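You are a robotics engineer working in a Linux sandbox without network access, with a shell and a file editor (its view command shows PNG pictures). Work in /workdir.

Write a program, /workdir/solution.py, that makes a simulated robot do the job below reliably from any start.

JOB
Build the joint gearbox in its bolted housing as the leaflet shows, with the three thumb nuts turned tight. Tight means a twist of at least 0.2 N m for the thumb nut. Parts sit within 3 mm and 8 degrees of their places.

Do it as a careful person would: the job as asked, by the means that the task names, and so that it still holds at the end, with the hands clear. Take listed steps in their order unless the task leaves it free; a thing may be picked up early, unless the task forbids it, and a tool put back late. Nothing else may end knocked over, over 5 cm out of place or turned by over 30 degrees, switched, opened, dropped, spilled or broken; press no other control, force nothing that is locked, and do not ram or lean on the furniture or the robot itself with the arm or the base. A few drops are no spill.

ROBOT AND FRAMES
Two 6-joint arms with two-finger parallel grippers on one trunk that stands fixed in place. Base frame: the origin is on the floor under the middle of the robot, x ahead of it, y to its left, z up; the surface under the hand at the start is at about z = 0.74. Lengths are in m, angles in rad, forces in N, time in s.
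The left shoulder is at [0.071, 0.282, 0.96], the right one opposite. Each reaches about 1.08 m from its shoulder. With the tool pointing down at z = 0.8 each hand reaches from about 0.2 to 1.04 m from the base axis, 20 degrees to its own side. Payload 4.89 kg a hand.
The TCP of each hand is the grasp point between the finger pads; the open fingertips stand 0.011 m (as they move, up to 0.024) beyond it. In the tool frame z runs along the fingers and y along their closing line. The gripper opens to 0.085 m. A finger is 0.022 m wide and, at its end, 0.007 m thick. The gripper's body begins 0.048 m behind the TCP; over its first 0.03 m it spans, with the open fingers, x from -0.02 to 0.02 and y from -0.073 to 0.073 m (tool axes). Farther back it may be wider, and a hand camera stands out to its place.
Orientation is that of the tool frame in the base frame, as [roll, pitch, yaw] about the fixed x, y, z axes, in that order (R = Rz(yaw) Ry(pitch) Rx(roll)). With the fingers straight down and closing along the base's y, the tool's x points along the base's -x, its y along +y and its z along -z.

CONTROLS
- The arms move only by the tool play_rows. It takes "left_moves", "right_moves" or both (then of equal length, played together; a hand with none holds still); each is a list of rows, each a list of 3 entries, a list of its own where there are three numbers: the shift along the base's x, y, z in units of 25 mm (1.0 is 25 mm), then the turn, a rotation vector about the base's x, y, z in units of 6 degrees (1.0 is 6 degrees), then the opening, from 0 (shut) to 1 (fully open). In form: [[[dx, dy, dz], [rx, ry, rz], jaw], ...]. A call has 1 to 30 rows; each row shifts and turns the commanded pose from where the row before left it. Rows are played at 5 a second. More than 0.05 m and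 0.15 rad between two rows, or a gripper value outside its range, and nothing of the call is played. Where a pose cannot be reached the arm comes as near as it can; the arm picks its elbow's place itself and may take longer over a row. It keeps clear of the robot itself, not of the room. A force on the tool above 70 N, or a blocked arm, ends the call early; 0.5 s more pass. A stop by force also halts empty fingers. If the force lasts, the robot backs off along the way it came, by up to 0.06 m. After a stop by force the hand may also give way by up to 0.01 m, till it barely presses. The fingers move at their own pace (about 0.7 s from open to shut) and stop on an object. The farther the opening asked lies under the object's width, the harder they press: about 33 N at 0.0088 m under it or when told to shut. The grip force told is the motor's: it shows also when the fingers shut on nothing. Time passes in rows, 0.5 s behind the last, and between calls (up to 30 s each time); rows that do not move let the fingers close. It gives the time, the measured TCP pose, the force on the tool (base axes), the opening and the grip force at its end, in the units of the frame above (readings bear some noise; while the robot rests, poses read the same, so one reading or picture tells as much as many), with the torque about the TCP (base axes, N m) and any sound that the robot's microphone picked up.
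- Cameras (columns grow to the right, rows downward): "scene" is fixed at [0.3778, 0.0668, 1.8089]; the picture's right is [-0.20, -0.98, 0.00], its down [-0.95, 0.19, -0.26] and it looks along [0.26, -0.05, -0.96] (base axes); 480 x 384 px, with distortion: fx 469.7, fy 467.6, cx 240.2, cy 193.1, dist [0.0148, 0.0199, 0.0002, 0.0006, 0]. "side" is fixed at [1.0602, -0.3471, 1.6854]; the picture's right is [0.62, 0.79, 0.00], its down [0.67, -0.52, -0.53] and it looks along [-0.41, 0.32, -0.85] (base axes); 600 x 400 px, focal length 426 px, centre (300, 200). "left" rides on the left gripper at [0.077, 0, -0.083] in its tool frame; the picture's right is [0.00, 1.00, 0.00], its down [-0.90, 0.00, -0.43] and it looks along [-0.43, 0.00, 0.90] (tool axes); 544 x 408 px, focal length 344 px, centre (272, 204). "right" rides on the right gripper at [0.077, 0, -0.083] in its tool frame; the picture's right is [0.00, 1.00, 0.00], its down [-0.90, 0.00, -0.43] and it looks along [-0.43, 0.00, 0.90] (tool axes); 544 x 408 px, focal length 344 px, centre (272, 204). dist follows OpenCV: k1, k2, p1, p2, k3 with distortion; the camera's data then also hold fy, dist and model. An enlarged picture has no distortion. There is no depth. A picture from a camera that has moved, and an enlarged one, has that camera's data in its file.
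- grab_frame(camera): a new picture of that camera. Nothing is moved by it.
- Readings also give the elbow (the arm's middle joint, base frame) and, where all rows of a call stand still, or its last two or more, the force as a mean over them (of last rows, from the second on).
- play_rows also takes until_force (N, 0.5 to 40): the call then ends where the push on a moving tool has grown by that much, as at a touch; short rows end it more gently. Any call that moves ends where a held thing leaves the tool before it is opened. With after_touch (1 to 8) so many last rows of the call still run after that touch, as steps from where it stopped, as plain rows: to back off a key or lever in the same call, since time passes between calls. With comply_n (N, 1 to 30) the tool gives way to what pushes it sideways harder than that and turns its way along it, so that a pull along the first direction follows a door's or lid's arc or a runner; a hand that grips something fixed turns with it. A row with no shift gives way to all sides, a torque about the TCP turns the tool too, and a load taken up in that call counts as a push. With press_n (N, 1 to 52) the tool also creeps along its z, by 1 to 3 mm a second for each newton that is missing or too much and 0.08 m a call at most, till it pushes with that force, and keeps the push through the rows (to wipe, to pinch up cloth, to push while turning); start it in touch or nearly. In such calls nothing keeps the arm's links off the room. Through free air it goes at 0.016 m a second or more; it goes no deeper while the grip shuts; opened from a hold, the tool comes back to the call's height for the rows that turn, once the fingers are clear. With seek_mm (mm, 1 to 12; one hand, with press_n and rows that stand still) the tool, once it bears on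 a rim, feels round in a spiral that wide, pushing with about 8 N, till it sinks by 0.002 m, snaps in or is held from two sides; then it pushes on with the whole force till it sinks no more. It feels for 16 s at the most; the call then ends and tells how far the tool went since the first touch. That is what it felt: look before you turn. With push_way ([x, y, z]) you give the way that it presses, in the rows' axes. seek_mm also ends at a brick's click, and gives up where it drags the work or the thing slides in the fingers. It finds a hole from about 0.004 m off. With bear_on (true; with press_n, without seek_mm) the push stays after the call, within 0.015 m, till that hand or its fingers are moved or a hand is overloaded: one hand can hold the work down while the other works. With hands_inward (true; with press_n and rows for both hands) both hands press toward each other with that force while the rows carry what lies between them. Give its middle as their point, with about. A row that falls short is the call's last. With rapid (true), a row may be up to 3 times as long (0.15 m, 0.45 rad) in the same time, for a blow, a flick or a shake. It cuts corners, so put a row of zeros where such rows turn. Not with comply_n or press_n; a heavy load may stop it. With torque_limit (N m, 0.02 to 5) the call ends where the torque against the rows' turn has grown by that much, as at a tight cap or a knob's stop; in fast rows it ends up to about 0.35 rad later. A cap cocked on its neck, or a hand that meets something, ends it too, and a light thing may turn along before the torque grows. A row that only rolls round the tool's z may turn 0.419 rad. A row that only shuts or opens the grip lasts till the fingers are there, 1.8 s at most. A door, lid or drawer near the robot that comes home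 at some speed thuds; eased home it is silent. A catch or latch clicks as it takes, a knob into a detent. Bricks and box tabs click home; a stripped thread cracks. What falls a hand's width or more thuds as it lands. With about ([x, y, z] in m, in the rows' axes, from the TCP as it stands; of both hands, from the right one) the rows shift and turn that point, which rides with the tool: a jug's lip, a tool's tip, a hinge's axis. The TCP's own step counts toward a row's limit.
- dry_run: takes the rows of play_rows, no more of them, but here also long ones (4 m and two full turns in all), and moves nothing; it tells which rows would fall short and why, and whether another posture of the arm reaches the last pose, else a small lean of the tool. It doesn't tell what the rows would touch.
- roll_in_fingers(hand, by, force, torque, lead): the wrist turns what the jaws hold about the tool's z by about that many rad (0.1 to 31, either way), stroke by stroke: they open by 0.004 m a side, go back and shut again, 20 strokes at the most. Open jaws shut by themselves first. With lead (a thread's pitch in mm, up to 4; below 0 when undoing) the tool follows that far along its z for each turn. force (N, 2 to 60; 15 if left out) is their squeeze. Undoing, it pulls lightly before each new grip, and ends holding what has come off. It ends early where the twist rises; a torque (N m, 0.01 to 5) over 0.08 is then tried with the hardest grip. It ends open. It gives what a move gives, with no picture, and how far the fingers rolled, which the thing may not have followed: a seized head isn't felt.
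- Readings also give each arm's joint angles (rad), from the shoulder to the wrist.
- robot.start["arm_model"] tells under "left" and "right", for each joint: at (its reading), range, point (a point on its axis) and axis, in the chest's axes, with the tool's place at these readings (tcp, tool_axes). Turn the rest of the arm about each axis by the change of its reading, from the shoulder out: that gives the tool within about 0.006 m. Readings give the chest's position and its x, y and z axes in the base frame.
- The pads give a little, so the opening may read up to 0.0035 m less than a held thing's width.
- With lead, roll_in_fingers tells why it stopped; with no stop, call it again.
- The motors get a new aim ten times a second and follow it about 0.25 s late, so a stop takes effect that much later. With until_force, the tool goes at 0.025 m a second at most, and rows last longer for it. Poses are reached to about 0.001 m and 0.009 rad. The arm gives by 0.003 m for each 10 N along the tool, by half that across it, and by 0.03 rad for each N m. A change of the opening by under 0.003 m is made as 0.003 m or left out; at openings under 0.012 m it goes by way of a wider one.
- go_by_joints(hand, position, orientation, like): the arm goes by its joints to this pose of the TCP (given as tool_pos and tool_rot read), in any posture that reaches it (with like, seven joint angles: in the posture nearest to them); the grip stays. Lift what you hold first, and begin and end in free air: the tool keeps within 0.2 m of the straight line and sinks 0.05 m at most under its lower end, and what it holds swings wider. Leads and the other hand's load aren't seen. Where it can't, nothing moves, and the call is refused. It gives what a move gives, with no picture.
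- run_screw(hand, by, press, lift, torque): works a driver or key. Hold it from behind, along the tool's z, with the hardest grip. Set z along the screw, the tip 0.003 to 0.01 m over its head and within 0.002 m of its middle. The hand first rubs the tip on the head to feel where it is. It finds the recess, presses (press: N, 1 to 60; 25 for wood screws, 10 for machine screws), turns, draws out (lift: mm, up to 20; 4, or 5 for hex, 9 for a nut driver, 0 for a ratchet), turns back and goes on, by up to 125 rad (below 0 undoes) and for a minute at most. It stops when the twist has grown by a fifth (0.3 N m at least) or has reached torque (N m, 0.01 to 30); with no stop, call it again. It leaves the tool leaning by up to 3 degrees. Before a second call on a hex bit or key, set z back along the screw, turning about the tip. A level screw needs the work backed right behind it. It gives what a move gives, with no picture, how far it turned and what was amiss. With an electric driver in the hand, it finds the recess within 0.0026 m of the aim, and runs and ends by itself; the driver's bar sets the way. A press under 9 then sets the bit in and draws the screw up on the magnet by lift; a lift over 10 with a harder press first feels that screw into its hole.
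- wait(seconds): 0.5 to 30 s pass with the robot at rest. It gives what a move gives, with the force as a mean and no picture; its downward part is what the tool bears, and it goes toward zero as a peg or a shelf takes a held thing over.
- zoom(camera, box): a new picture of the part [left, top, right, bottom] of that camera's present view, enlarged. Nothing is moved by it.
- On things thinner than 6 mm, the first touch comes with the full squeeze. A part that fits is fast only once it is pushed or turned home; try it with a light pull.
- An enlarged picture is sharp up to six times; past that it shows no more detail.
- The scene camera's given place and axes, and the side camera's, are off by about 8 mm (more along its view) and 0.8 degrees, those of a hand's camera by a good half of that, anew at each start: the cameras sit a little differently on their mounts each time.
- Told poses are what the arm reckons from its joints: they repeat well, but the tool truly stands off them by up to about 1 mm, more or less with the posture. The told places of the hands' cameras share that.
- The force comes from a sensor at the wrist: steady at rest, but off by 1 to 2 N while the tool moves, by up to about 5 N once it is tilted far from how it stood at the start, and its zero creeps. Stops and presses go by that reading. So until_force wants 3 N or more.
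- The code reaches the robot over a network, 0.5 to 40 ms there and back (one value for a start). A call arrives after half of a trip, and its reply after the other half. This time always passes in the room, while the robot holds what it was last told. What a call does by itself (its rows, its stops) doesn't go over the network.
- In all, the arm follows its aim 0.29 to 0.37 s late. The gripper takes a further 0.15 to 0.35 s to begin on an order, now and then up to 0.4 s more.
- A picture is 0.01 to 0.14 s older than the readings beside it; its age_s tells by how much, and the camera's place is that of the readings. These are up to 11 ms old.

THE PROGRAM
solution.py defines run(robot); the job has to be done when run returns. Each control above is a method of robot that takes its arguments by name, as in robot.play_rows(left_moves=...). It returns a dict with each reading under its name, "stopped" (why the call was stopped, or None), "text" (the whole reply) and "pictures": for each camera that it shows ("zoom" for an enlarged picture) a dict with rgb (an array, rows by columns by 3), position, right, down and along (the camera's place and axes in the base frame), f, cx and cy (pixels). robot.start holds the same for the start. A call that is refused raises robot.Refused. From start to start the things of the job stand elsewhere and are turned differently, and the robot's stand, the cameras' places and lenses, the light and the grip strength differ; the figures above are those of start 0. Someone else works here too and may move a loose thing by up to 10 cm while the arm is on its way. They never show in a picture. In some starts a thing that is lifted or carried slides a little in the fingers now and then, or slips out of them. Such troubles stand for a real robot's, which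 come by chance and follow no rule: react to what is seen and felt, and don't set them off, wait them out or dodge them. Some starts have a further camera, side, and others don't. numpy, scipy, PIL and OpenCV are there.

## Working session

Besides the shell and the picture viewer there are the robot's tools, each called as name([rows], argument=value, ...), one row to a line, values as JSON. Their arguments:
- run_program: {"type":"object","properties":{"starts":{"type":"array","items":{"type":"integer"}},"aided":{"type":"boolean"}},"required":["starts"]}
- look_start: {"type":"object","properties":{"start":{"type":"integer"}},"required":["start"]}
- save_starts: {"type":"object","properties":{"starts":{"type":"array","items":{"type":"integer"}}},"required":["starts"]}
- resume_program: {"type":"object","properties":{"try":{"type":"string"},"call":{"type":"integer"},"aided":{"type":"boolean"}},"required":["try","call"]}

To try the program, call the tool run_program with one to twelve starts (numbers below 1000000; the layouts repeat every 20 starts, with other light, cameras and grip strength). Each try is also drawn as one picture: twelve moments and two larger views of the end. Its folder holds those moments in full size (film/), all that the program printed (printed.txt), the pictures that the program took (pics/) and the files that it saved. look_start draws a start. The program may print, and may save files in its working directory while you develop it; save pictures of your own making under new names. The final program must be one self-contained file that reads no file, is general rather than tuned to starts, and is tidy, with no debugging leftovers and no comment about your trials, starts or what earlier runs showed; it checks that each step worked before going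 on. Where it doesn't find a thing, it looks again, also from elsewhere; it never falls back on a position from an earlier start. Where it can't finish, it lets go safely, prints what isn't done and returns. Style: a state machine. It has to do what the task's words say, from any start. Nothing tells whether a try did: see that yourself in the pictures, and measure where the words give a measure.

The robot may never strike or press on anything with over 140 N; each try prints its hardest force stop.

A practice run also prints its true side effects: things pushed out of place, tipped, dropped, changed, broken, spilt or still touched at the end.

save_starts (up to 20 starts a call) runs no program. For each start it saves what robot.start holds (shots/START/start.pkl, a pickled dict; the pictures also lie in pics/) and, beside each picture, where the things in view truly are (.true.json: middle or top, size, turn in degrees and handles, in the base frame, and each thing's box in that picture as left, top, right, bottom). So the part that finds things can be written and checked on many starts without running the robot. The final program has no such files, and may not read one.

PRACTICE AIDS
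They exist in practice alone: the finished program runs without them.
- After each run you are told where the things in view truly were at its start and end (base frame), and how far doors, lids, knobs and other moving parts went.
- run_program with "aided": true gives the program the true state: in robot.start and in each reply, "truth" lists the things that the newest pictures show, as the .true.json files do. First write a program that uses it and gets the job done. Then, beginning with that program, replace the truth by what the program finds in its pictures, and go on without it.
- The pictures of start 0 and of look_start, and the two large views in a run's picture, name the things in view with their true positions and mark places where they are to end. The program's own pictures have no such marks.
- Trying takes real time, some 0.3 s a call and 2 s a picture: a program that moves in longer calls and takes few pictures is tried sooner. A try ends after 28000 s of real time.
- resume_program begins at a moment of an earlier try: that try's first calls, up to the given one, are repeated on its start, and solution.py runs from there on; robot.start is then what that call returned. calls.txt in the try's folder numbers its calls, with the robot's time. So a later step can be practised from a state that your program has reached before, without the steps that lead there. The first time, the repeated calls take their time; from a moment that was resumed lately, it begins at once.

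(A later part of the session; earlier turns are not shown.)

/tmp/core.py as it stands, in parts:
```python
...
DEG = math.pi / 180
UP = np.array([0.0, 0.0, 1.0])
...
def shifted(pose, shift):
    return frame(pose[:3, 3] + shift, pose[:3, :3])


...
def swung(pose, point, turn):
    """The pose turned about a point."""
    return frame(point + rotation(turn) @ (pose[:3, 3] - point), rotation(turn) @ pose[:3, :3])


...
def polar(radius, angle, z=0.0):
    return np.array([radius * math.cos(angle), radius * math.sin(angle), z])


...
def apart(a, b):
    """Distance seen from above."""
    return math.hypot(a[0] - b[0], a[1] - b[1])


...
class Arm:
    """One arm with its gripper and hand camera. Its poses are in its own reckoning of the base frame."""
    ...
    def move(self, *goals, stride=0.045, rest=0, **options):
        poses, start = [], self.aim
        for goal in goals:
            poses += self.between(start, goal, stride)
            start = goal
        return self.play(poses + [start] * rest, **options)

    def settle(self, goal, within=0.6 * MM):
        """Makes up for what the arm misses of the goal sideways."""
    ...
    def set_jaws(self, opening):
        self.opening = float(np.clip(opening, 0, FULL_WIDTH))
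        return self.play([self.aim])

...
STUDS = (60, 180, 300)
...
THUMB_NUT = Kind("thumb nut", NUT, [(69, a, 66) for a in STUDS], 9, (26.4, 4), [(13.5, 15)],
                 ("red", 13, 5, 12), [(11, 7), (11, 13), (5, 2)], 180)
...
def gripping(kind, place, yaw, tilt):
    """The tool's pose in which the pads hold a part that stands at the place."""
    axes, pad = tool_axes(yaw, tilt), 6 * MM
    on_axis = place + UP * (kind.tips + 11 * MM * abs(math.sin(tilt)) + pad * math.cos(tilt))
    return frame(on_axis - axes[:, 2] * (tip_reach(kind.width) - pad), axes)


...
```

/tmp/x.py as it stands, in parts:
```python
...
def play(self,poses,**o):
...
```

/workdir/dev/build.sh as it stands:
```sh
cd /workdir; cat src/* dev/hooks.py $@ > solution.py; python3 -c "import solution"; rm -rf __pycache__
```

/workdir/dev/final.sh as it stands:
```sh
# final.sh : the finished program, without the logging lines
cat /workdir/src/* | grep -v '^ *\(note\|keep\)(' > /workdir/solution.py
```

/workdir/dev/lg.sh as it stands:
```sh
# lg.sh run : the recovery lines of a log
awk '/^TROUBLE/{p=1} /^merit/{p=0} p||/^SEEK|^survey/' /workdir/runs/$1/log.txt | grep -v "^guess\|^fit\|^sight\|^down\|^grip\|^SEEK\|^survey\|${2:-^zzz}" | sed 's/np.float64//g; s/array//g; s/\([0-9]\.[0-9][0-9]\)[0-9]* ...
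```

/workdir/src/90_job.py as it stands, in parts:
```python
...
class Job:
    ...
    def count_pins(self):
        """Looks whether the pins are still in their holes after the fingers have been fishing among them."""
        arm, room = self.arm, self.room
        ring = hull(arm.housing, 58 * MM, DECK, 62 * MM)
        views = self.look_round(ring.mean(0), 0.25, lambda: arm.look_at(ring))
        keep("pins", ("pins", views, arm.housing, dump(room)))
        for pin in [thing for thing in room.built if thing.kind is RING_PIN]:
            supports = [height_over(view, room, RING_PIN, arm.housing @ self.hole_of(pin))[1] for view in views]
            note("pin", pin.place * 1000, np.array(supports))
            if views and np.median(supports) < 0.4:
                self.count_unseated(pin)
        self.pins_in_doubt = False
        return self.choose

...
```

resume_program(try="028_start35", call=399)

```text
start 35: the program ran to its end; ended at 855 s after 139 calls; force stops 0; side effects: none; picture: runs/029_start35/film.png
truly, at the start (base frame, m): ring pin middle [0.519, 0.205, 0.76], turned -165.0 degrees; ring pin middle [0.513, 0.314, 0.76], turned 132.0 degrees; ring pin middle [0.767, -0.014, 0.76], turned -90.0 degrees; ring pin middle [0.439, 0.254, 0.76], turned 57.0 degrees; ring pin middle [0.485, 0.27, 0.76], turned -129.0 degrees; ring pin middle [0.556, 0.313, 0.76], turned 114.0 degrees; ring pin middle [0.592, 0.312, 0.76], turned -100.0 degrees; ring pin middle [0.515, 0.155, 0.76], turned -166.0 degrees; ring pin middle [0.773, 0.195, 0.76], turned -62.0 degrees; cam middle [0.812, 0.298, 0.75], turned -8.0 degrees; lobed disc middle [0.604, 0.502, 0.749], turned -153.0 degrees; output flange middle [0.492, -0.002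, 0.764], turned -10.0 degrees; gearbox cover middle [0.642, -0.039, 0.749], turned 179.0 degrees; spacer middle [0.493, 0.091, 0.754], turned -5.0 degrees; spacer middle [0.806, 0.105, 0.754], turned 156.0 degrees; spacer middle [0.464, -0.136, 0.754], turned -127.0 degrees
truly, at the end (base frame, m): ring pin middle [0.619, 0.113, 0.78], turned -175.0 degrees; ring pin middle [0.666, 0.195, 0.78], turned 101.0 degrees; ring pin middle [0.681, 0.113, 0.78], turned -51.0 degrees; ring pin middle [0.608, 0.174, 0.78], turned 47.0 degrees; ring pin middle [0.634, 0.195, 0.78], turned -108.0 degrees; ring pin middle [0.692, 0.174, 0.78], turned 65.0 degrees; ring pin middle [0.65, 0.102, 0.78], turned -120.0 degrees; ring pin middle [0.603, 0.142, 0.78], turned -2.0 degrees; ring pin middle [0.697, 0.142, 0.78], turned -102.0 degrees; cam middle [0.65, 0.147, 0.782], turned -90.0 degrees; lobed disc middle [0.65, 0.147, 0.781], turned 90.0 degrees; output flange middle [0.492, -0.002, 0.764], turned -10.0 degrees; gearbox cover middle [0.642, -0.039, 0.749], turned 179.0 degrees; spacer middle [0.493, 0.091, 0.754], turned -5.0 degrees; spacer middle [0.806, 0.105, 0.754], turned 156.0 degrees; spacer middle [0.464, -0.136, 0.754], turned -127.0 degrees
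```

```bash
cd /workdir && d=$(ls -d runs/*_start35 | tail -1); grep "^pin\|^examine\|^search\|^aside\|^seated" $d/log.txt | cut -c1-100 | head -40; python3 dev/resume.py 028_start24 check 2 > /tmp/res.py; sh dev/build.sh /tmp/res.py
```

```text
search ring pin [0.55 0.31 0.74] 5
examine [514.98 309.26 760.48] 0.04 0.88
search ring pin [0.55 0.31 0.74] 5
examine [548.18 308.65 746.58] 90.58 0.71
aside [549.66 369.65 780.38] 180.0
pin [607.74 174.06 760.34] [0.83 0.69 0.82 0.88 0.93]
pin [632.89 195.16 760.34] [0.78 0.77 0.81 0.88 0.94]
pin [665.73 195.16 760.34] [0.66 0.81 0.81 0.73 0.92]
pin [618.45 113.29 760.34] [0.89 0.81 0.76 0.9  0.8 ]
pin [602.04 141.72 760.34] [0.28 0.2  0.13 0.62 0.26]
pin [649.31 102.06 760.34] [0.95 0.82 0.85 0.83 0.75]
pin [696.58 141.72 760.34] [0.69 0.86 0.5  0.8  0.69]
pin [680.16 113.29 760.34] [0.87 0.81 0.84 0.84 0.73]
seated -1.34 0.93
seated -0.19 0.96
seated 0.47 0.86
seated 0.36 0.79time 614.0
```

resume_program(try="028_start24", call=389)

```text
start 24: the program ran to its end; ended at 1743 s after 290 calls; force stops 0; side effects: none; picture: runs/030_start24/film.png
truly, at the start (base frame, m): ring pin middle [0.515, 0.129, 0.76], turned 23.0 degrees; ring pin middle [0.56, 0.339, 0.76], turned 25.0 degrees; ring pin middle [0.444, 0.051, 0.76], turned 151.0 degrees; ring pin middle [0.689, 0.509, 0.76], turned 41.0 degrees; ring pin middle [0.603, 0.202, 0.76], turned 81.0 degrees; ring pin middle [0.524, 0.181, 0.76], turned 50.0 degrees; ring pin middle [0.473, 0.237, 0.76], turned -117.0 degrees; ring pin middle [0.52, 0.227, 0.76], turned -37.0 degrees; ring pin middle [0.731, 0.212, 0.76], turned -128.0 degrees; cam middle [0.52, 0.427, 0.75], turned 57.0 degrees; lobed disc middle [0.463, 0.324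, 0.749], turned 176.0 degrees; output flange middle [0.512, -0.132, 0.764], turned -117.0 degrees; gearbox cover middle [0.672, -0.102, 0.749], turned -175.0 degrees; spacer middle [0.517, 0.0, 0.754], turned -49.0 degrees; spacer middle [0.546, 0.049, 0.754], turned -1.0 degrees; spacer middle [0.752, -0.298, 0.754], turned -53.0 degrees
truly, at the end (base frame, m): ring pin middle [0.603, 0.092, 0.78], turned -37.0 degrees; ring pin middle [0.666, 0.145, 0.78], turned -8.0 degrees; ring pin middle [0.65, 0.052, 0.78], turned 161.0 degrees; ring pin middle [0.692, 0.125, 0.78], turned 17.0 degrees; ring pin middle [0.681, 0.063, 0.78], turned -119.0 degrees; ring pin middle [0.619, 0.064, 0.78], turned 34.0 degrees; ring pin middle [0.609, 0.124, 0.78], turned -127.0 degrees; ring pin middle [0.634, 0.145, 0.78], turned -17.0 degrees; ring pin middle [0.698, 0.092, 0.78], turned 162.0 degrees; cam middle [0.65, 0.097, 0.782], turned -88.0 degrees; lobed disc middle [0.65, 0.097, 0.781], turned 91.0 degrees; output flange middle [0.65, 0.1, 0.798], turned 90.0 degrees; gearbox cover middle [0.661, 0.094, 0.809], turned 150.0 degrees; spacer middle [0.71, 0.066, 0.786], turned -109.0 degrees; spacer middle [0.591, 0.066, 0.786], turned 29.0 degrees; spacer middle [0.65, 0.169, 0.786], turned 37.0 degrees
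The gearbox is built, and its thumb nuts are tight.
```

```bash
cd /workdir && sed -i 's/np.median(supports) < 0.4:/np.median(supports) < 0.5:/' src/90_job.py; grep "^roll\|^twist\|^examine\|^aside\|^fetch\|^grip" runs/030_start24/log.txt | sed 's/np.float64//g; s/array//g; s/  */ /g' | cut -c1-260
```

```text
examine [ 573.87 -253.39 764.74] 179.46 0.8
fetch [('left', True, (11.516282540698176), (0.066), (0.006), ([ 0.36, -0.35, -0.86]))]
grip 65.6 [-0.06 -0.7 0.01 -6.54 5.55 1.3 ] [-0.16 0.35 0.79]
aside [ 599.48 -263.12 781.68] 126.0
examine [ 590.43 -280.02 767.47] 126.44 0.7
fetch [('right', True, (18.81265530078323), (0.066), (0.006), ([ 0.28, 0.52, -0.8 ]))]
grip 65.6 [-0.6 -0.2 0.21 -4.13 0.76 0.2 ] [1.12 1.16 0.81]
aside [ 601.78 -279.94 756.78] 30.0
examine [ 603.53 -278.55 764.83] 0.42 0.88
grip 31.6 [-0.33 -0.08 -0.34 0.58 1.01 -0.7 ] [ 1.67 -0.2 -0.45]
grip 17.6 [ 0.57 0.51 0.71 -4.11 -0.07 -1.64] [ 1.26 -0.26 -0.34]
grip 18.0 [ 0.14 -0.04 0.37 1.54 -3.03 -0.37] [ 1.11 0.09 -0.62]
grip 17.2 [ 0.56 0.27 0.18 -3.35 3.1 1.87] [ 2.1 0.39 -0.67]
grip 48.8 [-0.32 0.23 0.11 -1.53 -0.46 4.55] [ 1.33 -0.49 -0.2 ]
grip 26.8 [-0.02 0.11 0.23 -0.13 -2.04 -0.32] [ 1.08 -0.76 -0.01]
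roll ['fingers rolled: 18.326', 'strokes: 7'] [-0.21 0.22 3.47]
twist 21.8 26.8
roll ['fingers rolled: 17.802', 'strokes: 7'] [-0.22 0.06 0.67]
twist 21.7 26.0
roll ['fingers rolled: 10.193', 'strokes: 10', 'stopped: the twist at the wrist rose to the torque asked for'] [0.02 0.04 0.47]
grip 26.8 [ 0.18 -0. 0.22 -1.13 3.88 -0.78] [ 1.12 -0.58 0.49]
roll ['fingers rolled: 17.279', 'strokes: 7'] [-0.42 -0.32 2.88]
twist 22.1 26.8
roll ['fingers rolled: 16.755', 'strokes: 6'] [0.14 0.66 0.18]
twist 21.9 26.0
roll ['fingers rolled: 4.782', 'strokes: 5', 'stopped: the twist at the wrist rose to the torque asked for'] [-0.49 0.13 -0.83]
grip 26.8 [-0. 0.46 0.05 -2.2 3.39 -5.21] [ 1.57 -0.67 0.43]
roll ['fingers rolled: 19.373', 'strokes: 7'] [0.14 0.79 2.71]
twist 21.8 26.0
roll ['fingers rolled: 18.85', 'strokes: 7'] [ 0.18 0.4 -0.09]
twist stopped in row 3 (right hand): the torque grew by the amount asked; th 21.9 26.4
```

```bash
cd /workdir && sh dev/final.sh && python3 -c "import ast;ast.parse(open('solution.py').read())" && grep -c "" solution.py; grep -n "note(\|keep(\|tell(\|dump(\|open(" solution.py; awk 'length>120' solution.py | wc -l; cp solution.py dev/final_v1.py
```

```text
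1974
0
```

run_program(starts=[40,41,42,43,44,45,46,47,48,49])

```text
start 40: the program ran to its end; ended at 1111 s after 436 calls; force stops 0; side effects: none; picture: runs/031_start40/film.png
truly, at the start (base frame, m): ring pin middle [0.787, 0.213, 0.76], turned 29.0 degrees; ring pin middle [0.568, 0.257, 0.76], turned -90.0 degrees; ring pin middle [0.481, -0.04, 0.76], turned 114.0 degrees; ring pin middle [0.443, 0.076, 0.76], turned 147.0 degrees; ring pin middle [0.665, 0.105, 0.76], turned -1.0 degrees; ring pin middle [0.753, 0.116, 0.76], turned 57.0 degrees; ring pin middle [0.754, 0.014, 0.76], turned 117.0 degrees; ring pin middle [0.58, 0.172, 0.76], turned -147.0 degrees; ring pin middle [0.703, 0.348, 0.76], turned -87.0 degrees; cam middle [0.539, -0.112, 0.75], turned -124.0 degrees; lobed disc middle [0.623, 0.344, 0.749], turned 177.0 degrees; output flange middle [0.643, -0.402, 0.764], turned -98.0 degrees; gearbox cover middle [0.65, -0.208, 0.749], turned -172.0 degrees; spacer middle [0.518, -0.194, 0.754], turned 18.0 degrees; spacer middle [0.448, -0.332, 0.754], turned -4.0 degrees; spacer middle [0.669, -0.325, 0.754], turned -123.0 degrees
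truly, at the end (base frame, m): ring pin middle [0.698, -0.008, 0.78], turned -11.0 degrees; ring pin middle [0.666, 0.045, 0.78], turned -110.0 degrees; ring pin middle [0.619, -0.037, 0.78], turned 124.0 degrees; ring pin middle [0.609, 0.024, 0.78], turned 147.0 degrees; ring pin middle [0.603, -0.009, 0.78], turned -1.0 degrees; ring pin middle [0.65, -0.048, 0.78], turned 47.0 degrees; ring pin middle [0.681, -0.037, 0.78], turned 147.0 degrees; ring pin middle [0.634, 0.045, 0.78], turned -118.0 degrees; ring pin middle [0.691, 0.024, 0.78], turned -117.0 degrees; cam middle [0.65, -0.003, 0.782], turned -90.0 degrees; lobed disc middle [0.65, -0.003, 0.781], turned 90.0 degrees; output flange middle [0.65, 0.0, 0.798], turned -45.0 degrees; gearbox cover middle [0.661, -0.006, 0.809], turned 150.0 degrees; spacer middle [0.59, -0.034, 0.786], turned 38.0 degrees; spacer middle [0.71, -0.035, 0.786], turned -24.0 degrees; spacer middle [0.651, 0.069, 0.786], turned -34.0 degrees
The gearbox is built, and its thumb nuts are tight.

start 41: the program ran to its end; ended at 1100 s after 454 calls; force stops 0; side effects: none; picture: runs/031_start41/film.png
truly, at the start (base frame, m): ring pin middle [0.41, 0.083, 0.76], turned 38.0 degrees; ring pin middle [0.451, -0.024, 0.76], turned -160.0 degrees; ring pin middle [0.54, 0.303, 0.76], turned -50.0 degrees; ring pin middle [0.395, -0.025, 0.76], turned -121.0 degrees; ring pin middle [0.656, -0.05, 0.76], turned 43.0 degrees; ring pin middle [0.433, -0.15, 0.76], turned 34.0 degrees; ring pin middle [0.653, -0.016, 0.76], turned 69.0 degrees; ring pin middle [0.557, 0.05, 0.76], turned 111.0 degrees; ring pin middle [0.551, 0.248, 0.76], turned 115.0 degrees; cam middle [0.381, 0.289, 0.75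], turned -120.0 degrees; lobed disc middle [0.422, 0.171, 0.749], turned 14.0 degrees; output flange middle [0.421, -0.485, 0.764], turned 8.0 degrees; gearbox cover middle [0.589, -0.213, 0.748], turned -18.0 degrees; spacer middle [0.679, -0.372, 0.754], turned 92.0 degrees; spacer middle [0.614, -0.457, 0.754], turned -109.0 degrees; spacer middle [0.451, -0.244, 0.754], turned -124.0 degrees
truly, at the end (base frame, m): ring pin middle [0.508, -0.026, 0.78], turned 38.0 degrees; ring pin middle [0.503, -0.058, 0.78], turned 150.0 degrees; ring pin middle [0.567, -0.005, 0.78], turned -80.0 degrees; ring pin middle [0.519, -0.087, 0.78], turned -121.0 degrees; ring pin middle [0.597, -0.058, 0.78], turned 103.0 degrees; ring pin middle [0.55, -0.098, 0.78], turned 34.0 degrees; ring pin middle [0.581, -0.087, 0.78], turned 39.0 degrees; ring pin middle [0.534, -0.005, 0.78], turned 66.0 degrees; ring pin middle [0.592, -0.026, 0.78], turned 95.0 degrees; cam middle [0.55, -0.053, 0.782], turned -90.0 degrees; lobed disc middle [0.55, -0.053, 0.781], turned -45.0 degrees; output flange middle [0.55, -0.05, 0.798], turned 45.0 degrees; gearbox cover middle [0.54, -0.056, 0.809], turned 30.0 degrees; spacer middle [0.55, 0.019, 0.786], turned -167.0 degrees; spacer middle [0.61, -0.085, 0.786], turned -119.0 degrees; spacer middle [0.49, -0.085, 0.786], turned -104.0 degrees
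The gearbox is built, and its thumb nuts are tight.

start 42: the program ran to its end; ended at 1224 s after 506 calls; force stops 0; side effects: none; picture: runs/031_start42/film.png
truly, at the start (base frame, m): ring pin middle [0.855, 0.272, 0.76], turned -80.0 degrees; ring pin middle [0.59, 0.037, 0.76], turned 158.0 degrees; ring pin middle [0.809, 0.205, 0.76], turned 2.0 degrees; ring pin middle [0.855, 0.058, 0.76], turned 178.0 degrees; ring pin middle [0.516, 0.114, 0.76], turned 69.0 degrees; ring pin middle [0.735, 0.356, 0.76], turned 0.0 degrees; ring pin middle [0.814, 0.241, 0.76], turned -20.0 degrees; ring pin middle [0.497, 0.228, 0.76], turned 162.0 degrees; ring pin middle [0.776, 0.279, 0.76], turned -30.0 degrees; cam middle [0.495, 0.17, 0.75], turned 124.0 degrees; lobed disc middle [0.605, 0.366, 0.749], turned -123.0 degrees; output flange middle [0.504, -0.047, 0.764], turned 81.0 degrees; gearbox cover middle [0.765, -0.157, 0.748], turned 39.0 degrees; spacer middle [0.595, -0.204, 0.754], turned 85.0 degrees; spacer middle [0.603, 0.162, 0.754], turned -81.0 degrees; spacer middle [0.505, -0.236, 0.754], turned 91.0 degrees
truly, at the end (base frame, m): ring pin middle [0.747, 0.041, 0.78], turned -120.0 degrees; ring pin middle [0.653, 0.042, 0.78], turned 108.0 degrees; ring pin middle [0.7, 0.002, 0.78], turned -12.0 degrees; ring pin middle [0.731, 0.013, 0.78], turned -142.0 degrees; ring pin middle [0.669, 0.013, 0.78], turned 69.0 degrees; ring pin middle [0.717, 0.095, 0.78], turned -30.0 degrees; ring pin middle [0.684, 0.095, 0.78], turned -31.0 degrees; ring pin middle [0.659, 0.074, 0.78], turned 152.0 degrees; ring pin middle [0.742, 0.074, 0.78], turned -51.0 degrees; cam middle [0.7, 0.047, 0.782], turned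 -89.0 degrees; lobed disc middle [0.7, 0.047, 0.781], turned 135.0 degrees; output flange middle [0.7, 0.05, 0.798], turned 135.0 degrees; gearbox cover middle [0.69, 0.043, 0.809], turned 30.0 degrees; spacer middle [0.64, 0.015, 0.786], turned 105.0 degrees; spacer middle [0.701, 0.119, 0.786], turned -130.0 degrees; spacer middle [0.759, 0.015, 0.786], turned 50.0 degrees
Trouble in carry: stopped in row 5 (left hand): the held thing left the tool; the commanded pose is now the measured one
Trouble in carry: stopped in row 5 (left hand): the held thing left the tool; the commanded pose is now the measured one
The gearbox is built, and its thumb nuts are tight.

start 43: the program ran to its end; ended at 1137 s after 436 calls; force stops 0; side effects: none; picture: runs/031_start43/film.png
truly, at the start (base frame, m): ring pin middle [0.4, 0.007, 0.76], turned -141.0 degrees; ring pin middle [0.463, 0.173, 0.765], turned 93.0 degrees; ring pin middle [0.462, 0.321, 0.76], turned -16.0 degrees; ring pin middle [0.298, 0.041, 0.76], turned 92.0 degrees; ring pin middle [0.604, 0.22, 0.76], turned 143.0 degrees; ring pin middle [0.613, 0.336, 0.76], turned 50.0 degrees; ring pin middle [0.634, 0.179, 0.76], turned -168.0 degrees; ring pin middle [0.418, 0.106, 0.76], turned -61.0 degrees; ring pin middle [0.622, -0.037, 0.76], turned 11.0 degrees; cam middle [0.328, 0.29, 0.75], turned -156.0 degrees; lobed disc middle [0.351, -0.073, 0.749], turned 112.0 degrees; output flange middle [0.301, -0.19, 0.764], turned 79.0 degrees; gearbox cover middle [0.57, -0.264, 0.749], turned 24.0 degrees; spacer middle [0.404, -0.409, 0.754], turned 70.0 degrees; spacer middle [0.54, -0.406, 0.754], turned -149.0 degrees; spacer middle [0.407, -0.158, 0.754], turned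 172.0 degrees
truly, at the end (base frame, m): ring pin middle [0.453, -0.008, 0.78], turned 157.0 degrees; ring pin middle [0.542, 0.024, 0.78], turned 83.0 degrees; ring pin middle [0.516, 0.045, 0.78], turned -46.0 degrees; ring pin middle [0.459, 0.024, 0.78], turned 101.0 degrees; ring pin middle [0.5, -0.048, 0.78], turned 112.0 degrees; ring pin middle [0.547, -0.008, 0.78], turned 0.0 degrees; ring pin middle [0.469, -0.037, 0.78], turned 162.0 degrees; ring pin middle [0.484, 0.045, 0.78], turned 9.0 degrees; ring pin middle [0.531, -0.037, 0.78], turned 61.0 degrees; cam middle [0.5, -0.003, 0.782], turned -91.0 degrees; lobed disc middle [0.5, -0.003, 0.781], turned 90.0 degrees; output flange middle [0.5, 0.0, 0.798], turned 90.0 degrees; gearbox cover middle [0.49, -0.007, 0.809], turned 30.0 degrees; spacer middle [0.44, -0.035, 0.786], turned 120.0 degrees; spacer middle [0.5, 0.069, 0.786], turned -64.0 degrees; spacer middle [0.56, -0.034, 0.786], turned 121.0 degrees
The gearbox is built, and its thumb nuts are tight.

start 44: the program ran to its end; ended at 1119 s after 455 calls; force stops 0; side effects: none; picture: runs/031_start44/film.png
truly, at the start (base frame, m): ring pin middle [0.515, 0.129, 0.76], turned 23.0 degrees; ring pin middle [0.56, 0.339, 0.76], turned 25.0 degrees; ring pin middle [0.444, 0.051, 0.76], turned 151.0 degrees; ring pin middle [0.689, 0.509, 0.76], turned 41.0 degrees; ring pin middle [0.603, 0.201, 0.76], turned 81.0 degrees; ring pin middle [0.524, 0.181, 0.76], turned 50.0 degrees; ring pin middle [0.473, 0.237, 0.76], turned -117.0 degrees; ring pin middle [0.52, 0.226, 0.76], turned -37.0 degrees; ring pin middle [0.731, 0.212, 0.76], turned -128.0 degrees; cam middle [0.52, 0.426, 0.75],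 turned 57.0 degrees; lobed disc middle [0.463, 0.324, 0.749], turned 176.0 degrees; output flange middle [0.512, -0.132, 0.764], turned -117.0 degrees; gearbox cover middle [0.672, -0.102, 0.749], turned -175.0 degrees; spacer middle [0.517, 0.0, 0.754], turned -49.0 degrees; spacer middle [0.546, 0.049, 0.754], turned -1.0 degrees; spacer middle [0.751, -0.299, 0.754], turned -53.0 degrees
truly, at the end (base frame, m): ring pin middle [0.603, 0.091, 0.78], turned -38.0 degrees; ring pin middle [0.634, 0.145, 0.78], turned 45.0 degrees; ring pin middle [0.65, 0.052, 0.78], turned 161.0 degrees; ring pin middle [0.691, 0.124, 0.78], turned 11.0 degrees; ring pin middle [0.681, 0.063, 0.78], turned 81.0 degrees; ring pin middle [0.619, 0.063, 0.78], turned 39.0 degrees; ring pin middle [0.608, 0.124, 0.78], turned -127.0 degrees; ring pin middle [0.666, 0.145, 0.78], turned -47.0 degrees; ring pin middle [0.697, 0.092, 0.78], turned 162.0 degrees; cam middle [0.65, 0.097, 0.782], turned -88.0 degrees; lobed disc middle [0.65, 0.097, 0.781], turned 91.0 degrees; output flange middle [0.65, 0.1, 0.798], turned -87.0 degrees; gearbox cover middle [0.661, 0.094, 0.809], turned 150.0 degrees; spacer middle [0.59, 0.065, 0.786], turned -169.0 degrees; spacer middle [0.65, 0.169, 0.786], turned 89.0 degrees; spacer middle [0.71, 0.066, 0.786], turned -82.0 degrees
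The gearbox is built, and its thumb nuts are tight.

start 45: the program ran to its end; ended at 1098 s after 432 calls; force stops 0; side effects: none; picture: runs/031_start45/film.png
truly, at the start (base frame, m): ring pin middle [0.533, 0.026, 0.76], turned 175.0 degrees; ring pin middle [0.801, 0.042, 0.76], turned -45.0 degrees; ring pin middle [0.568, 0.078, 0.76], turned 84.0 degrees; ring pin middle [0.564, 0.121, 0.76], turned 22.0 degrees; ring pin middle [0.763, 0.288, 0.76], turned 170.0 degrees; ring pin middle [0.63, 0.148, 0.76], turned -155.0 degrees; ring pin middle [0.869, 0.019, 0.76], turned 64.0 degrees; ring pin middle [0.824, 0.178, 0.76], turned 162.0 degrees; ring pin middle [0.83, 0.097, 0.76], turned -76.0 degrees; cam middle [0.714, 0.319, 0.75], turned -95.0 degrees; lobed disc middle [0.667, 0.41, 0.749], turned 123.0 degrees; output flange middle [0.558, -0.036, 0.764], turned 11.0 degrees; gearbox cover middle [0.713, -0.153, 0.749], turned -158.0 degrees; spacer middle [0.733, -0.296, 0.754], turned -113.0 degrees; spacer middle [0.768, -0.456, 0.754], turned -78.0 degrees; spacer middle [0.529, -0.349, 0.754], turned -16.0 degrees
truly, at the end (base frame, m): ring pin middle [0.669, -0.037, 0.78], turned 175.0 degrees; ring pin middle [0.731, -0.037, 0.78], turned -15.0 degrees; ring pin middle [0.716, 0.045, 0.78], turned 80.0 degrees; ring pin middle [0.658, 0.024, 0.78], turned 6.0 degrees; ring pin middle [0.742, 0.024, 0.78], turned 151.0 degrees; ring pin middle [0.683, 0.045, 0.78], turned -125.0 degrees; ring pin middle [0.653, -0.008, 0.78], turned 4.0 degrees; ring pin middle [0.747, -0.008, 0.78], turned 132.0 degrees; ring pin middle [0.7, -0.048, 0.78], turned -86.0 degrees; cam middle [0.7, -0.003, 0.782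], turned -90.0 degrees; lobed disc middle [0.701, -0.003, 0.781], turned 45.0 degrees; output flange middle [0.7, 0.0, 0.798], turned 0.0 degrees; gearbox cover middle [0.7, 0.012, 0.809], turned -89.0 degrees; spacer middle [0.76, -0.035, 0.786], turned 38.0 degrees; spacer middle [0.7, 0.069, 0.786], turned -159.0 degrees; spacer middle [0.641, -0.035, 0.786], turned 25.0 degrees
The gearbox is built, and its thumb nuts are tight.

start 46: the program ran to its end; ended at 1096 s after 442 calls; force stops 0; side effects: none; picture: runs/031_start46/film.png
truly, at the start (base frame, m): ring pin middle [0.591, 0.357, 0.76], turned 145.0 degrees; ring pin middle [0.797, 0.305, 0.76], turned 106.0 degrees; ring pin middle [0.578, 0.224, 0.76], turned 27.0 degrees; ring pin middle [0.536, 0.045, 0.76], turned 94.0 degrees; ring pin middle [0.521, -0.068, 0.76], turned -16.0 degrees; ring pin middle [0.748, 0.082, 0.76], turned 52.0 degrees; ring pin middle [0.781, 0.197, 0.76], turned 140.0 degrees; ring pin middle [0.786, -0.1, 0.76], turned 171.0 degrees; ring pin middle [0.768, 0.159, 0.76], turned 51.0 degrees; cam middle [0.5, -0.024, 0.75], turned -93.0 degrees; lobed disc middle [0.504, 0.246, 0.749], turned -90.0 degrees; output flange middle [0.462, 0.096, 0.764], turned 40.0 degrees; gearbox cover middle [0.633, -0.172, 0.748], turned 107.0 degrees; spacer middle [0.476, -0.4, 0.754], turned -178.0 degrees; spacer middle [0.758, -0.23, 0.754], turned -158.0 degrees; spacer middle [0.55, -0.362, 0.754], turned 83.0 degrees
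truly, at the end (base frame, m): ring pin middle [0.666, 0.045, 0.78], turned 126.0 degrees; ring pin middle [0.692, 0.024, 0.78], turned 86.0 degrees; ring pin middle [0.609, 0.024, 0.78], turned 7.0 degrees; ring pin middle [0.619, -0.037, 0.78], turned 94.0 degrees; ring pin middle [0.65, -0.048, 0.78], turned -6.0 degrees; ring pin middle [0.681, -0.037, 0.78], turned 73.0 degrees; ring pin middle [0.634, 0.045, 0.78], turned 170.0 degrees; ring pin middle [0.603, -0.008, 0.78], turned -120.0 degrees; ring pin middle [0.697, -0.008, 0.78], turned -13.0 degrees; cam middle [0.65, -0.003, 0.782], turned -86.0 degrees; lobed disc middle [0.651, -0.003, 0.781], turned -180.0 degrees; output flange middle [0.65, 0.0, 0.798], turned 45.0 degrees; gearbox cover middle [0.661, -0.006, 0.809], turned 150.0 degrees; spacer middle [0.59, -0.034, 0.786], turned -128.0 degrees; spacer middle [0.65, 0.069, 0.786], turned -68.0 degrees; spacer middle [0.71, -0.035, 0.786], turned -117.0 degrees
The gearbox is built, and its thumb nuts are tight.

start 47: the program ran to its end; ended at 1117 s after 456 calls; force stops 0; side effects: none; picture: runs/031_start47/film.png
truly, at the start (base frame, m): ring pin middle [0.802, -0.053, 0.76], turned -143.0 degrees; ring pin middle [0.606, 0.105, 0.76], turned 56.0 degrees; ring pin middle [0.746, 0.271, 0.76], turned 175.0 degrees; ring pin middle [0.859, 0.178, 0.76], turned -141.0 degrees; ring pin middle [0.863, 0.265, 0.76], turned -111.0 degrees; ring pin middle [0.643, 0.323, 0.76], turned -3.0 degrees; ring pin middle [0.512, -0.064, 0.76], turned 167.0 degrees; ring pin middle [0.537, 0.109, 0.76], turned -27.0 degrees; ring pin middle [0.794, 0.285, 0.76], turned -108.0 degrees; cam middle [0.615, 0.059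, 0.75], turned 89.0 degrees; lobed disc middle [0.591, 0.216, 0.749], turned 79.0 degrees; output flange middle [0.606, -0.521, 0.764], turned 67.0 degrees; gearbox cover middle [0.724, -0.255, 0.749], turned -60.0 degrees; spacer middle [0.573, -0.121, 0.754], turned 161.0 degrees; spacer middle [0.516, -0.487, 0.754], turned 138.0 degrees; spacer middle [0.776, -0.424, 0.754], turned 6.0 degrees
truly, at the end (base frame, m): ring pin middle [0.653, -0.058, 0.78], turned 157.0 degrees; ring pin middle [0.684, -0.005, 0.78], turned 101.0 degrees; ring pin middle [0.742, -0.026, 0.78], turned 155.0 degrees; ring pin middle [0.731, -0.087, 0.78], turned -100.0 degrees; ring pin middle [0.7, -0.098, 0.78], turned -141.0 degrees; ring pin middle [0.717, -0.005, 0.78], turned -33.0 degrees; ring pin middle [0.669, -0.087, 0.78], turned 178.0 degrees; ring pin middle [0.659, -0.026, 0.78], turned -37.0 degrees; ring pin middle [0.748, -0.058, 0.78], turned -148.0 degrees; cam middle [0.7, -0.053, 0.782], turned -89.0 degrees; lobed disc middle [0.7, -0.053, 0.781], turned 0.0 degrees; output flange middle [0.7, -0.05, 0.798], turned 90.0 degrees; gearbox cover middle [0.7, -0.038, 0.809], turned -90.0 degrees; spacer middle [0.76, -0.085, 0.786], turned 111.0 degrees; spacer middle [0.64, -0.084, 0.786], turned -162.0 degrees; spacer middle [0.699, 0.019, 0.786], turned 84.0 degrees
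The gearbox is built, and its thumb nuts are tight.

start 48: the program ran to its end; ended at 1245 s after 511 calls; force stops 0; side effects: none; picture: runs/031_start48/film.png
truly, at the start (base frame, m): ring pin middle [0.485, 0.449, 0.76], turned 39.0 degrees; ring pin middle [0.448, 0.278, 0.76], turned -169.0 degrees; ring pin middle [0.395, 0.242, 0.76], turned 143.0 degrees; ring pin middle [0.374, 0.175, 0.76], turned -146.0 degrees; ring pin middle [0.521, 0.039, 0.76], turned 110.0 degrees; ring pin middle [0.619, 0.41, 0.76], turned 180.0 degrees; ring pin middle [0.391, 0.295, 0.76], turned -98.0 degrees; ring pin middle [0.516, 0.499, 0.76], turned -180.0 degrees; ring pin middle [0.317, 0.334, 0.76], turned -67.0 degrees; cam middle [0.288, 0.196, 0.75], turned -159.0 degrees; lobed disc middle [0.308, 0.476, 0.749], turned 82.0 degrees; output flange middle [0.38, -0.103, 0.764], turned -128.0 degrees; gearbox cover middle [0.525, -0.065, 0.749], turned 84.0 degrees; spacer middle [0.324, 0.129, 0.754], turned 62.0 degrees; spacer middle [0.377, -0.228, 0.754], turned -123.0 degrees; spacer middle [0.561, -0.314, 0.754], turned -175.0 degrees
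truly, at the end (base frame, m): ring pin middle [0.547, 0.142, 0.78], turned -22.0 degrees; ring pin middle [0.542, 0.174, 0.78], turned -177.0 degrees; ring pin middle [0.516, 0.195, 0.78], turned 133.0 degrees; ring pin middle [0.469, 0.113, 0.78], turned -146.0 degrees; ring pin middle [0.453, 0.141, 0.78], turned 60.0 degrees; ring pin middle [0.531, 0.113, 0.78], turned -170.0 degrees; ring pin middle [0.483, 0.195, 0.78], turned -88.0 degrees; ring pin middle [0.5, 0.102, 0.78], turned 129.0 degrees; ring pin middle [0.459, 0.174, 0.78], turned -137.0 degrees; cam middle [0.5, 0.147, 0.782], turned -90.0 degrees; lobed disc middle [0.501, 0.147, 0.781], turned -134.0 degrees; output flange middle [0.5, 0.15, 0.798], turned -88.0 degrees; gearbox cover middle [0.51, 0.145, 0.809], turned 150.0 degrees; spacer middle [0.44, 0.115, 0.786], turned 122.0 degrees; spacer middle [0.56, 0.116, 0.786], turned -163.0 degrees; spacer middle [0.5, 0.219, 0.786], turned -85.0 degrees
Trouble in carry: stopped in row 5 (left hand): the held thing left the tool; the commanded pose is now the measured one
Trouble in carry: stopped in row 4 (left hand): the held thing left the tool; the commanded pose is now the measured one
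The gearbox is built, and its thumb nuts are tight.

start 49: the program ran to its end; ended at 1102 s after 452 calls; force stops 0; side effects: none; picture: runs/031_start49/film.png
truly, at the start (base frame, m): ring pin middle [0.709, 0.186, 0.76], turned 37.0 degrees; ring pin middle [0.446, 0.262, 0.76], turned -55.0 degrees; ring pin middle [0.736, 0.226, 0.76], turned 155.0 degrees; ring pin middle [0.458, 0.102, 0.76], turned -15.0 degrees; ring pin middle [0.638, 0.426, 0.76], turned 122.0 degrees; ring pin middle [0.457, 0.192, 0.76], turned -75.0 degrees; ring pin middle [0.547, 0.201, 0.76], turned -101.0 degrees; ring pin middle [0.786, 0.108, 0.76], turned 146.0 degrees; ring pin middle [0.599, 0.455, 0.76], turned -50.0 degrees; cam middle [0.528, 0.314, 0.75], turned -55.0 degrees; lobed disc middle [0.51, 0.453, 0.749], turned 59.0 degrees; output flange middle [0.603, -0.227, 0.764], turned -90.0 degrees; gearbox cover middle [0.567, -0.072, 0.749], turned -156.0 degrees; spacer middle [0.435, -0.153, 0.754], turned 77.0 degrees; spacer middle [0.489, -0.256, 0.754], turned -36.0 degrees; spacer middle [0.512, -0.214, 0.754], turned -68.0 degrees
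truly, at the end (base frame, m): ring pin middle [0.6, 0.052, 0.78], turned 26.0 degrees; ring pin middle [0.558, 0.124, 0.78], turned -65.0 degrees; ring pin middle [0.631, 0.064, 0.78], turned 175.0 degrees; ring pin middle [0.569, 0.063, 0.78], turned -15.0 degrees; ring pin middle [0.648, 0.092, 0.78], turned 72.0 degrees; ring pin middle [0.583, 0.145, 0.78], turned -45.0 degrees; ring pin middle [0.641, 0.124, 0.78], turned -111.0 degrees; ring pin middle [0.552, 0.092, 0.78], turned 86.0 degrees; ring pin middle [0.616, 0.145, 0.78], turned -90.0 degrees; cam middle [0.6, 0.097, 0.782], turned -91.0 degrees; lobed disc middle [0.6, 0.097, 0.781], turned -45.0 degrees; output flange middle [0.6, 0.1, 0.798], turned -45.0 degrees; gearbox cover middle [0.6, 0.112, 0.809], turned -90.0 degrees; spacer middle [0.54, 0.065, 0.786], turned 86.0 degrees; spacer middle [0.66, 0.066, 0.786], turned -66.0 degrees; spacer middle [0.6, 0.169, 0.786], turned 13.0 degrees
The gearbox is built, and its thumb nuts are tight.
```

```bash
cd /workdir && ls runs/031_start40 runs/031_start40/film; ls runs/031_start40/pics | tail -5; ls data pics | head -30; python3 - <<'E'
import glob,cv2,numpy as np
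ims=[]
for n in range(40,50):
    f=sorted(glob.glob(f'/workdir/runs/031_start{n}/pics/*zoom*.png'))[-1]
    im=cv2.resize(cv2.imread(f),(340,255)); cv2.putText(im,str(n),(5,22),0,.8,(0,255,255),2); ims.append(im)
cv2.imwrite('/tmp/m.png',np.vstack([np.hstack(ims[:5]),np.hstack(ims[5:])]))
E
```

```text
runs/031_start40:
calls.txt
film
film.png
pics
printed.txt
solution.py

runs/031_start40/film:
00_0s.png
01_31s.png
02_56s.png
03_110s.png
04_158s.png
05_219s.png
06_273s.png
07_381s.png
08_527s.png
09_817s.png
10_941s.png
11_1111s.png
465_zoom.png
474_zoom.json
474_zoom.png
487_zoom.json
487_zoom.png
data:
cal0.pkl
corr0.pkl
fing0.pkl
labels.pkl

pics:
```

View /workdir/runs/031_start42/film.png

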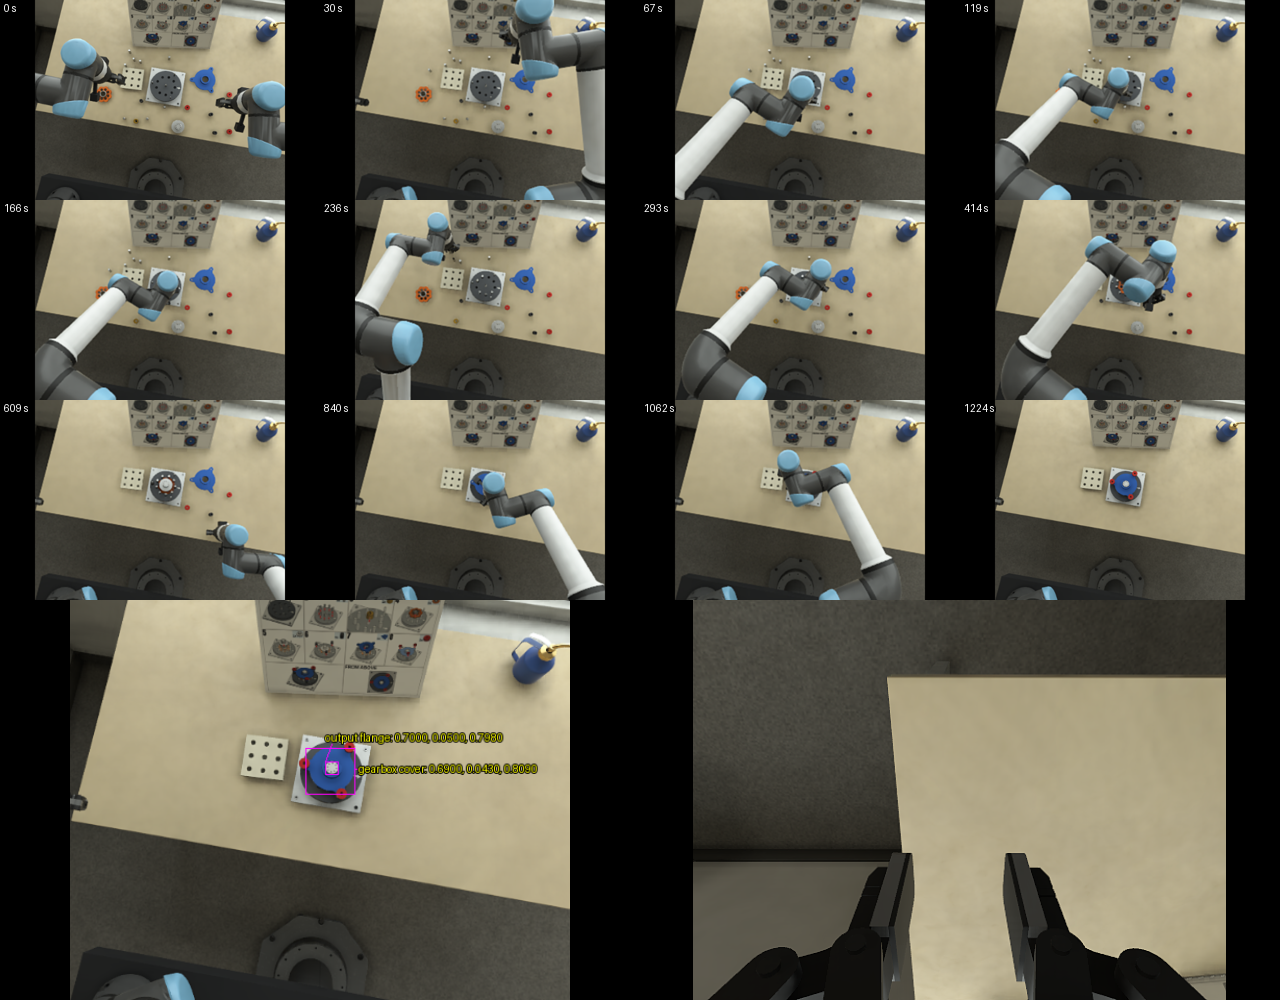

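```bash
cd /workdir && cat > dev/ends.py <<'E'
import glob,cv2,numpy as np,sys
ims=[]
for d in sys.argv[1:]:
    im=cv2.imread(sorted(glob.glob(d+'/film/*.png'))[-1]); b,g,r=im.astype(int).transpose(2,0,1)
    red=((r>1.9*g)&(r>1.7*b)&(r>80)); ys,xs=np.nonzero(red); y,x=int(np.median(ys)),int(np.mean(xs))
    c=cv2.resize(cv2.getRectSubPix(im,(120,120),(x,y)),(180,180),interpolation=cv2.INTER_CUBIC)
    cv2.putText(c,d.split('start')[1],(3,18),0,.6,(0,255,255),2)
    z=cv2.resize(cv2.imread(sorted(glob.glob(d+'/pics/*zoom*.png'))[-1]),(180,135))
    ims.append(np.vstack([c,z]))
ims+=[ims[0]*0]*(-len(ims)%5)
cv2.imwrite('/tmp/m.png',np.vstack([np.hstack(ims[i:i+5]) for i in range(0,len(ims),5)]))
E
python3 dev/ends.py runs/031_start4?; ls runs/031_start48/pics | grep png | sed -n 12,18p; ls runs/001*/pics 2>/dev/null | head -20 | tr '\n' ' '
```

```text
015_zoom.png
017_zoom.png
020_zoom.png
022_zoom.png
024_zoom.png
027_zoom.png
029_right.png
```

View /tmp/m.png

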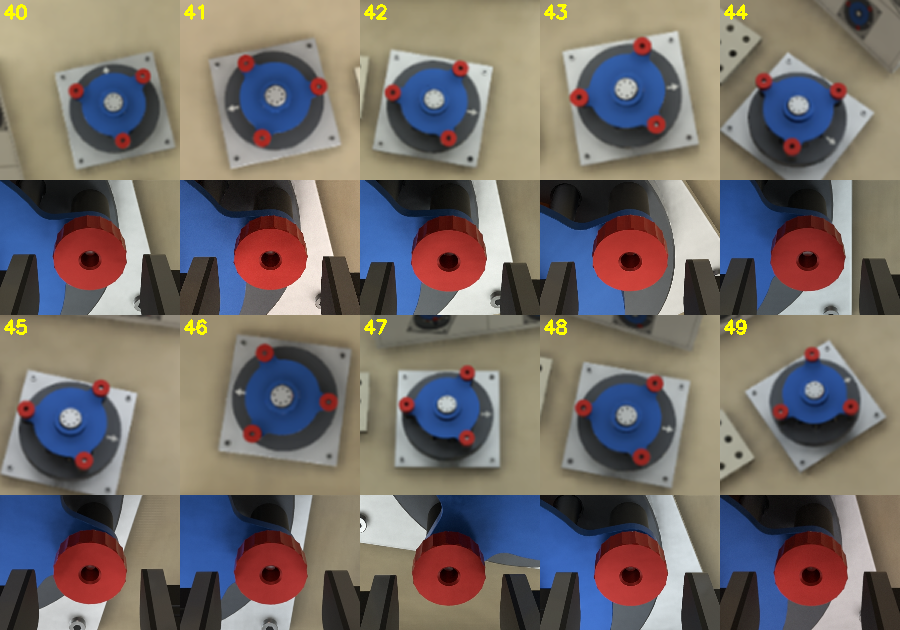

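```bash
cd /workdir && tail -1 runs/031_start40/calls.txt; tail -1 runs/030_start24/calls.txt; cat > dev/twist.py <<'E'

def run(robot):
    import pickle
    r=robot.wait(seconds=0.5); rd=dict(r)
    arm=Arm.__new__(Arm); arm.robot,arm.name,arm.readings,arm.side=robot,'right',rd,-1
    arm.base=np.array([0.06,-0.42,0.96]); arm.bias=np.zeros(3); arm.aim=arm.pose; arm.opening=0.04
    def nuts():
        t=robot.grab_frame(camera='right')['truth']; t=t['things'] if isinstance(t,dict) else t
        return [x for x in t if 'nut' in x['name']]
    def angle(p):
        n=min(nuts(),key=lambda x:apart(x['centre'],p)); return [v for k,v in n.items() if 'turn' in k or 'yaw' in k][0],n['centre'][2]
    for a in STUDS:
        p=np.array(MID)+polar(0.069,(a-90)*DEG,0.066)
        tool=gripping(THUMB_NUT,p,0.3,0.0); arm.opening=0.036
        arm.move(shifted(tool,UP*.06),rest=1); arm.move(tool,stride=.02,rest=1); arm.settle(tool)
        out=[('before',angle(p))]
        arm.set_jaws(0); t0=rd['right_torque'][2]; start=arm.aim; turn=0; tq=0
        for level in (0.15,0.2,0.24,0.28,0.33):
            while tq<level and turn<0.25:
                turn+=0.004; arm.play([swung(start,start[:3,3],-UP*turn)]); tq=abs(rd['right_torque'][2]-t0)
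            out.append((round(tq,2),angle(p)[0]))
        print(a,rd['right_gripper_force'],out)
        arm.set_jaws(0.036); arm.move(shifted(arm.aim,UP*.06))
E
(echo; echo "MID=(0.65,0.0,0.74)"; cat dev/twist.py) > /tmp/x.py; sh dev/build.sh /tmp/x.py
```

```text
436 1110.7 s play_rows
679 1743.3 s play_rows
```

resume_program(try="031_start40", call=436, aided=true)

```text
start 40: the program crashed; ended at 1118 s after 5 calls; force stops 0; side effects: none; picture: runs/032_start40/film.png
truly, at the start (base frame, m): ring pin middle [0.787, 0.213, 0.76], turned 29.0 degrees; ring pin middle [0.568, 0.257, 0.76], turned -90.0 degrees; ring pin middle [0.481, -0.04, 0.76], turned 114.0 degrees; ring pin middle [0.443, 0.076, 0.76], turned 147.0 degrees; ring pin middle [0.665, 0.105, 0.76], turned -1.0 degrees; ring pin middle [0.753, 0.116, 0.76], turned 57.0 degrees; ring pin middle [0.754, 0.014, 0.76], turned 117.0 degrees; ring pin middle [0.58, 0.172, 0.76], turned -147.0 degrees; ring pin middle [0.703, 0.348, 0.76], turned -87.0 degrees; cam middle [0.539, -0.112, 0.75], turned -124.0 degrees; lobed disc middle [0.623, 0.344, 0.749], turned 177.0 degrees; output flange middle [0.643, -0.402, 0.764], turned -98.0 degrees; gearbox cover middle [0.65, -0.208, 0.749], turned -172.0 degrees; spacer middle [0.518, -0.194, 0.754], turned 18.0 degrees; spacer middle [0.448, -0.332, 0.754], turned -4.0 degrees; spacer middle [0.669, -0.325, 0.754], turned -123.0 degrees
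truly, at the end (base frame, m): ring pin middle [0.698, -0.008, 0.78], turned -11.0 degrees; ring pin middle [0.666, 0.045, 0.78], turned -110.0 degrees; ring pin middle [0.619, -0.037, 0.78], turned 124.0 degrees; ring pin middle [0.609, 0.024, 0.78], turned 147.0 degrees; ring pin middle [0.603, -0.009, 0.78], turned -1.0 degrees; ring pin middle [0.65, -0.048, 0.78], turned 47.0 degrees; ring pin middle [0.681, -0.037, 0.78], turned 147.0 degrees; ring pin middle [0.634, 0.045, 0.78], turned -118.0 degrees; ring pin middle [0.691, 0.024, 0.78], turned -117.0 degrees; cam middle [0.65, -0.003, 0.782], turned -90.0 degrees; lobed disc middle [0.65, -0.003, 0.781], turned 90.0 degrees; output flange middle [0.65, 0.0, 0.798], turned -45.0 degrees; gearbox cover middle [0.661, -0.006, 0.809], turned 150.0 degrees; spacer middle [0.59, -0.034, 0.786], turned 38.0 degrees; spacer middle [0.71, -0.035, 0.786], turned -24.0 degrees; spacer middle [0.651, 0.069, 0.786], turned -34.0 degrees
Traceback (most recent call last):
  File "solution.py", line 2050, in run
    out=[('before',angle(p))]
                   ~~~~~^^^
  File "solution.py", line 2045, in angle
    n=min(nuts(),key=lambda x:apart(x['centre'],p)); return [v for k,v in n.items() if 'turn' in k or 'yaw' in k][0],n['centre'][2]
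ValueError: min() iterable argument is empty
```

```bash
cd /workdir && (echo; echo "MID=(0.65,0.1,0.74)"; cat dev/twist.py) > /tmp/x.py; sh dev/build.sh /tmp/x.py
```

```text
(no output)
```

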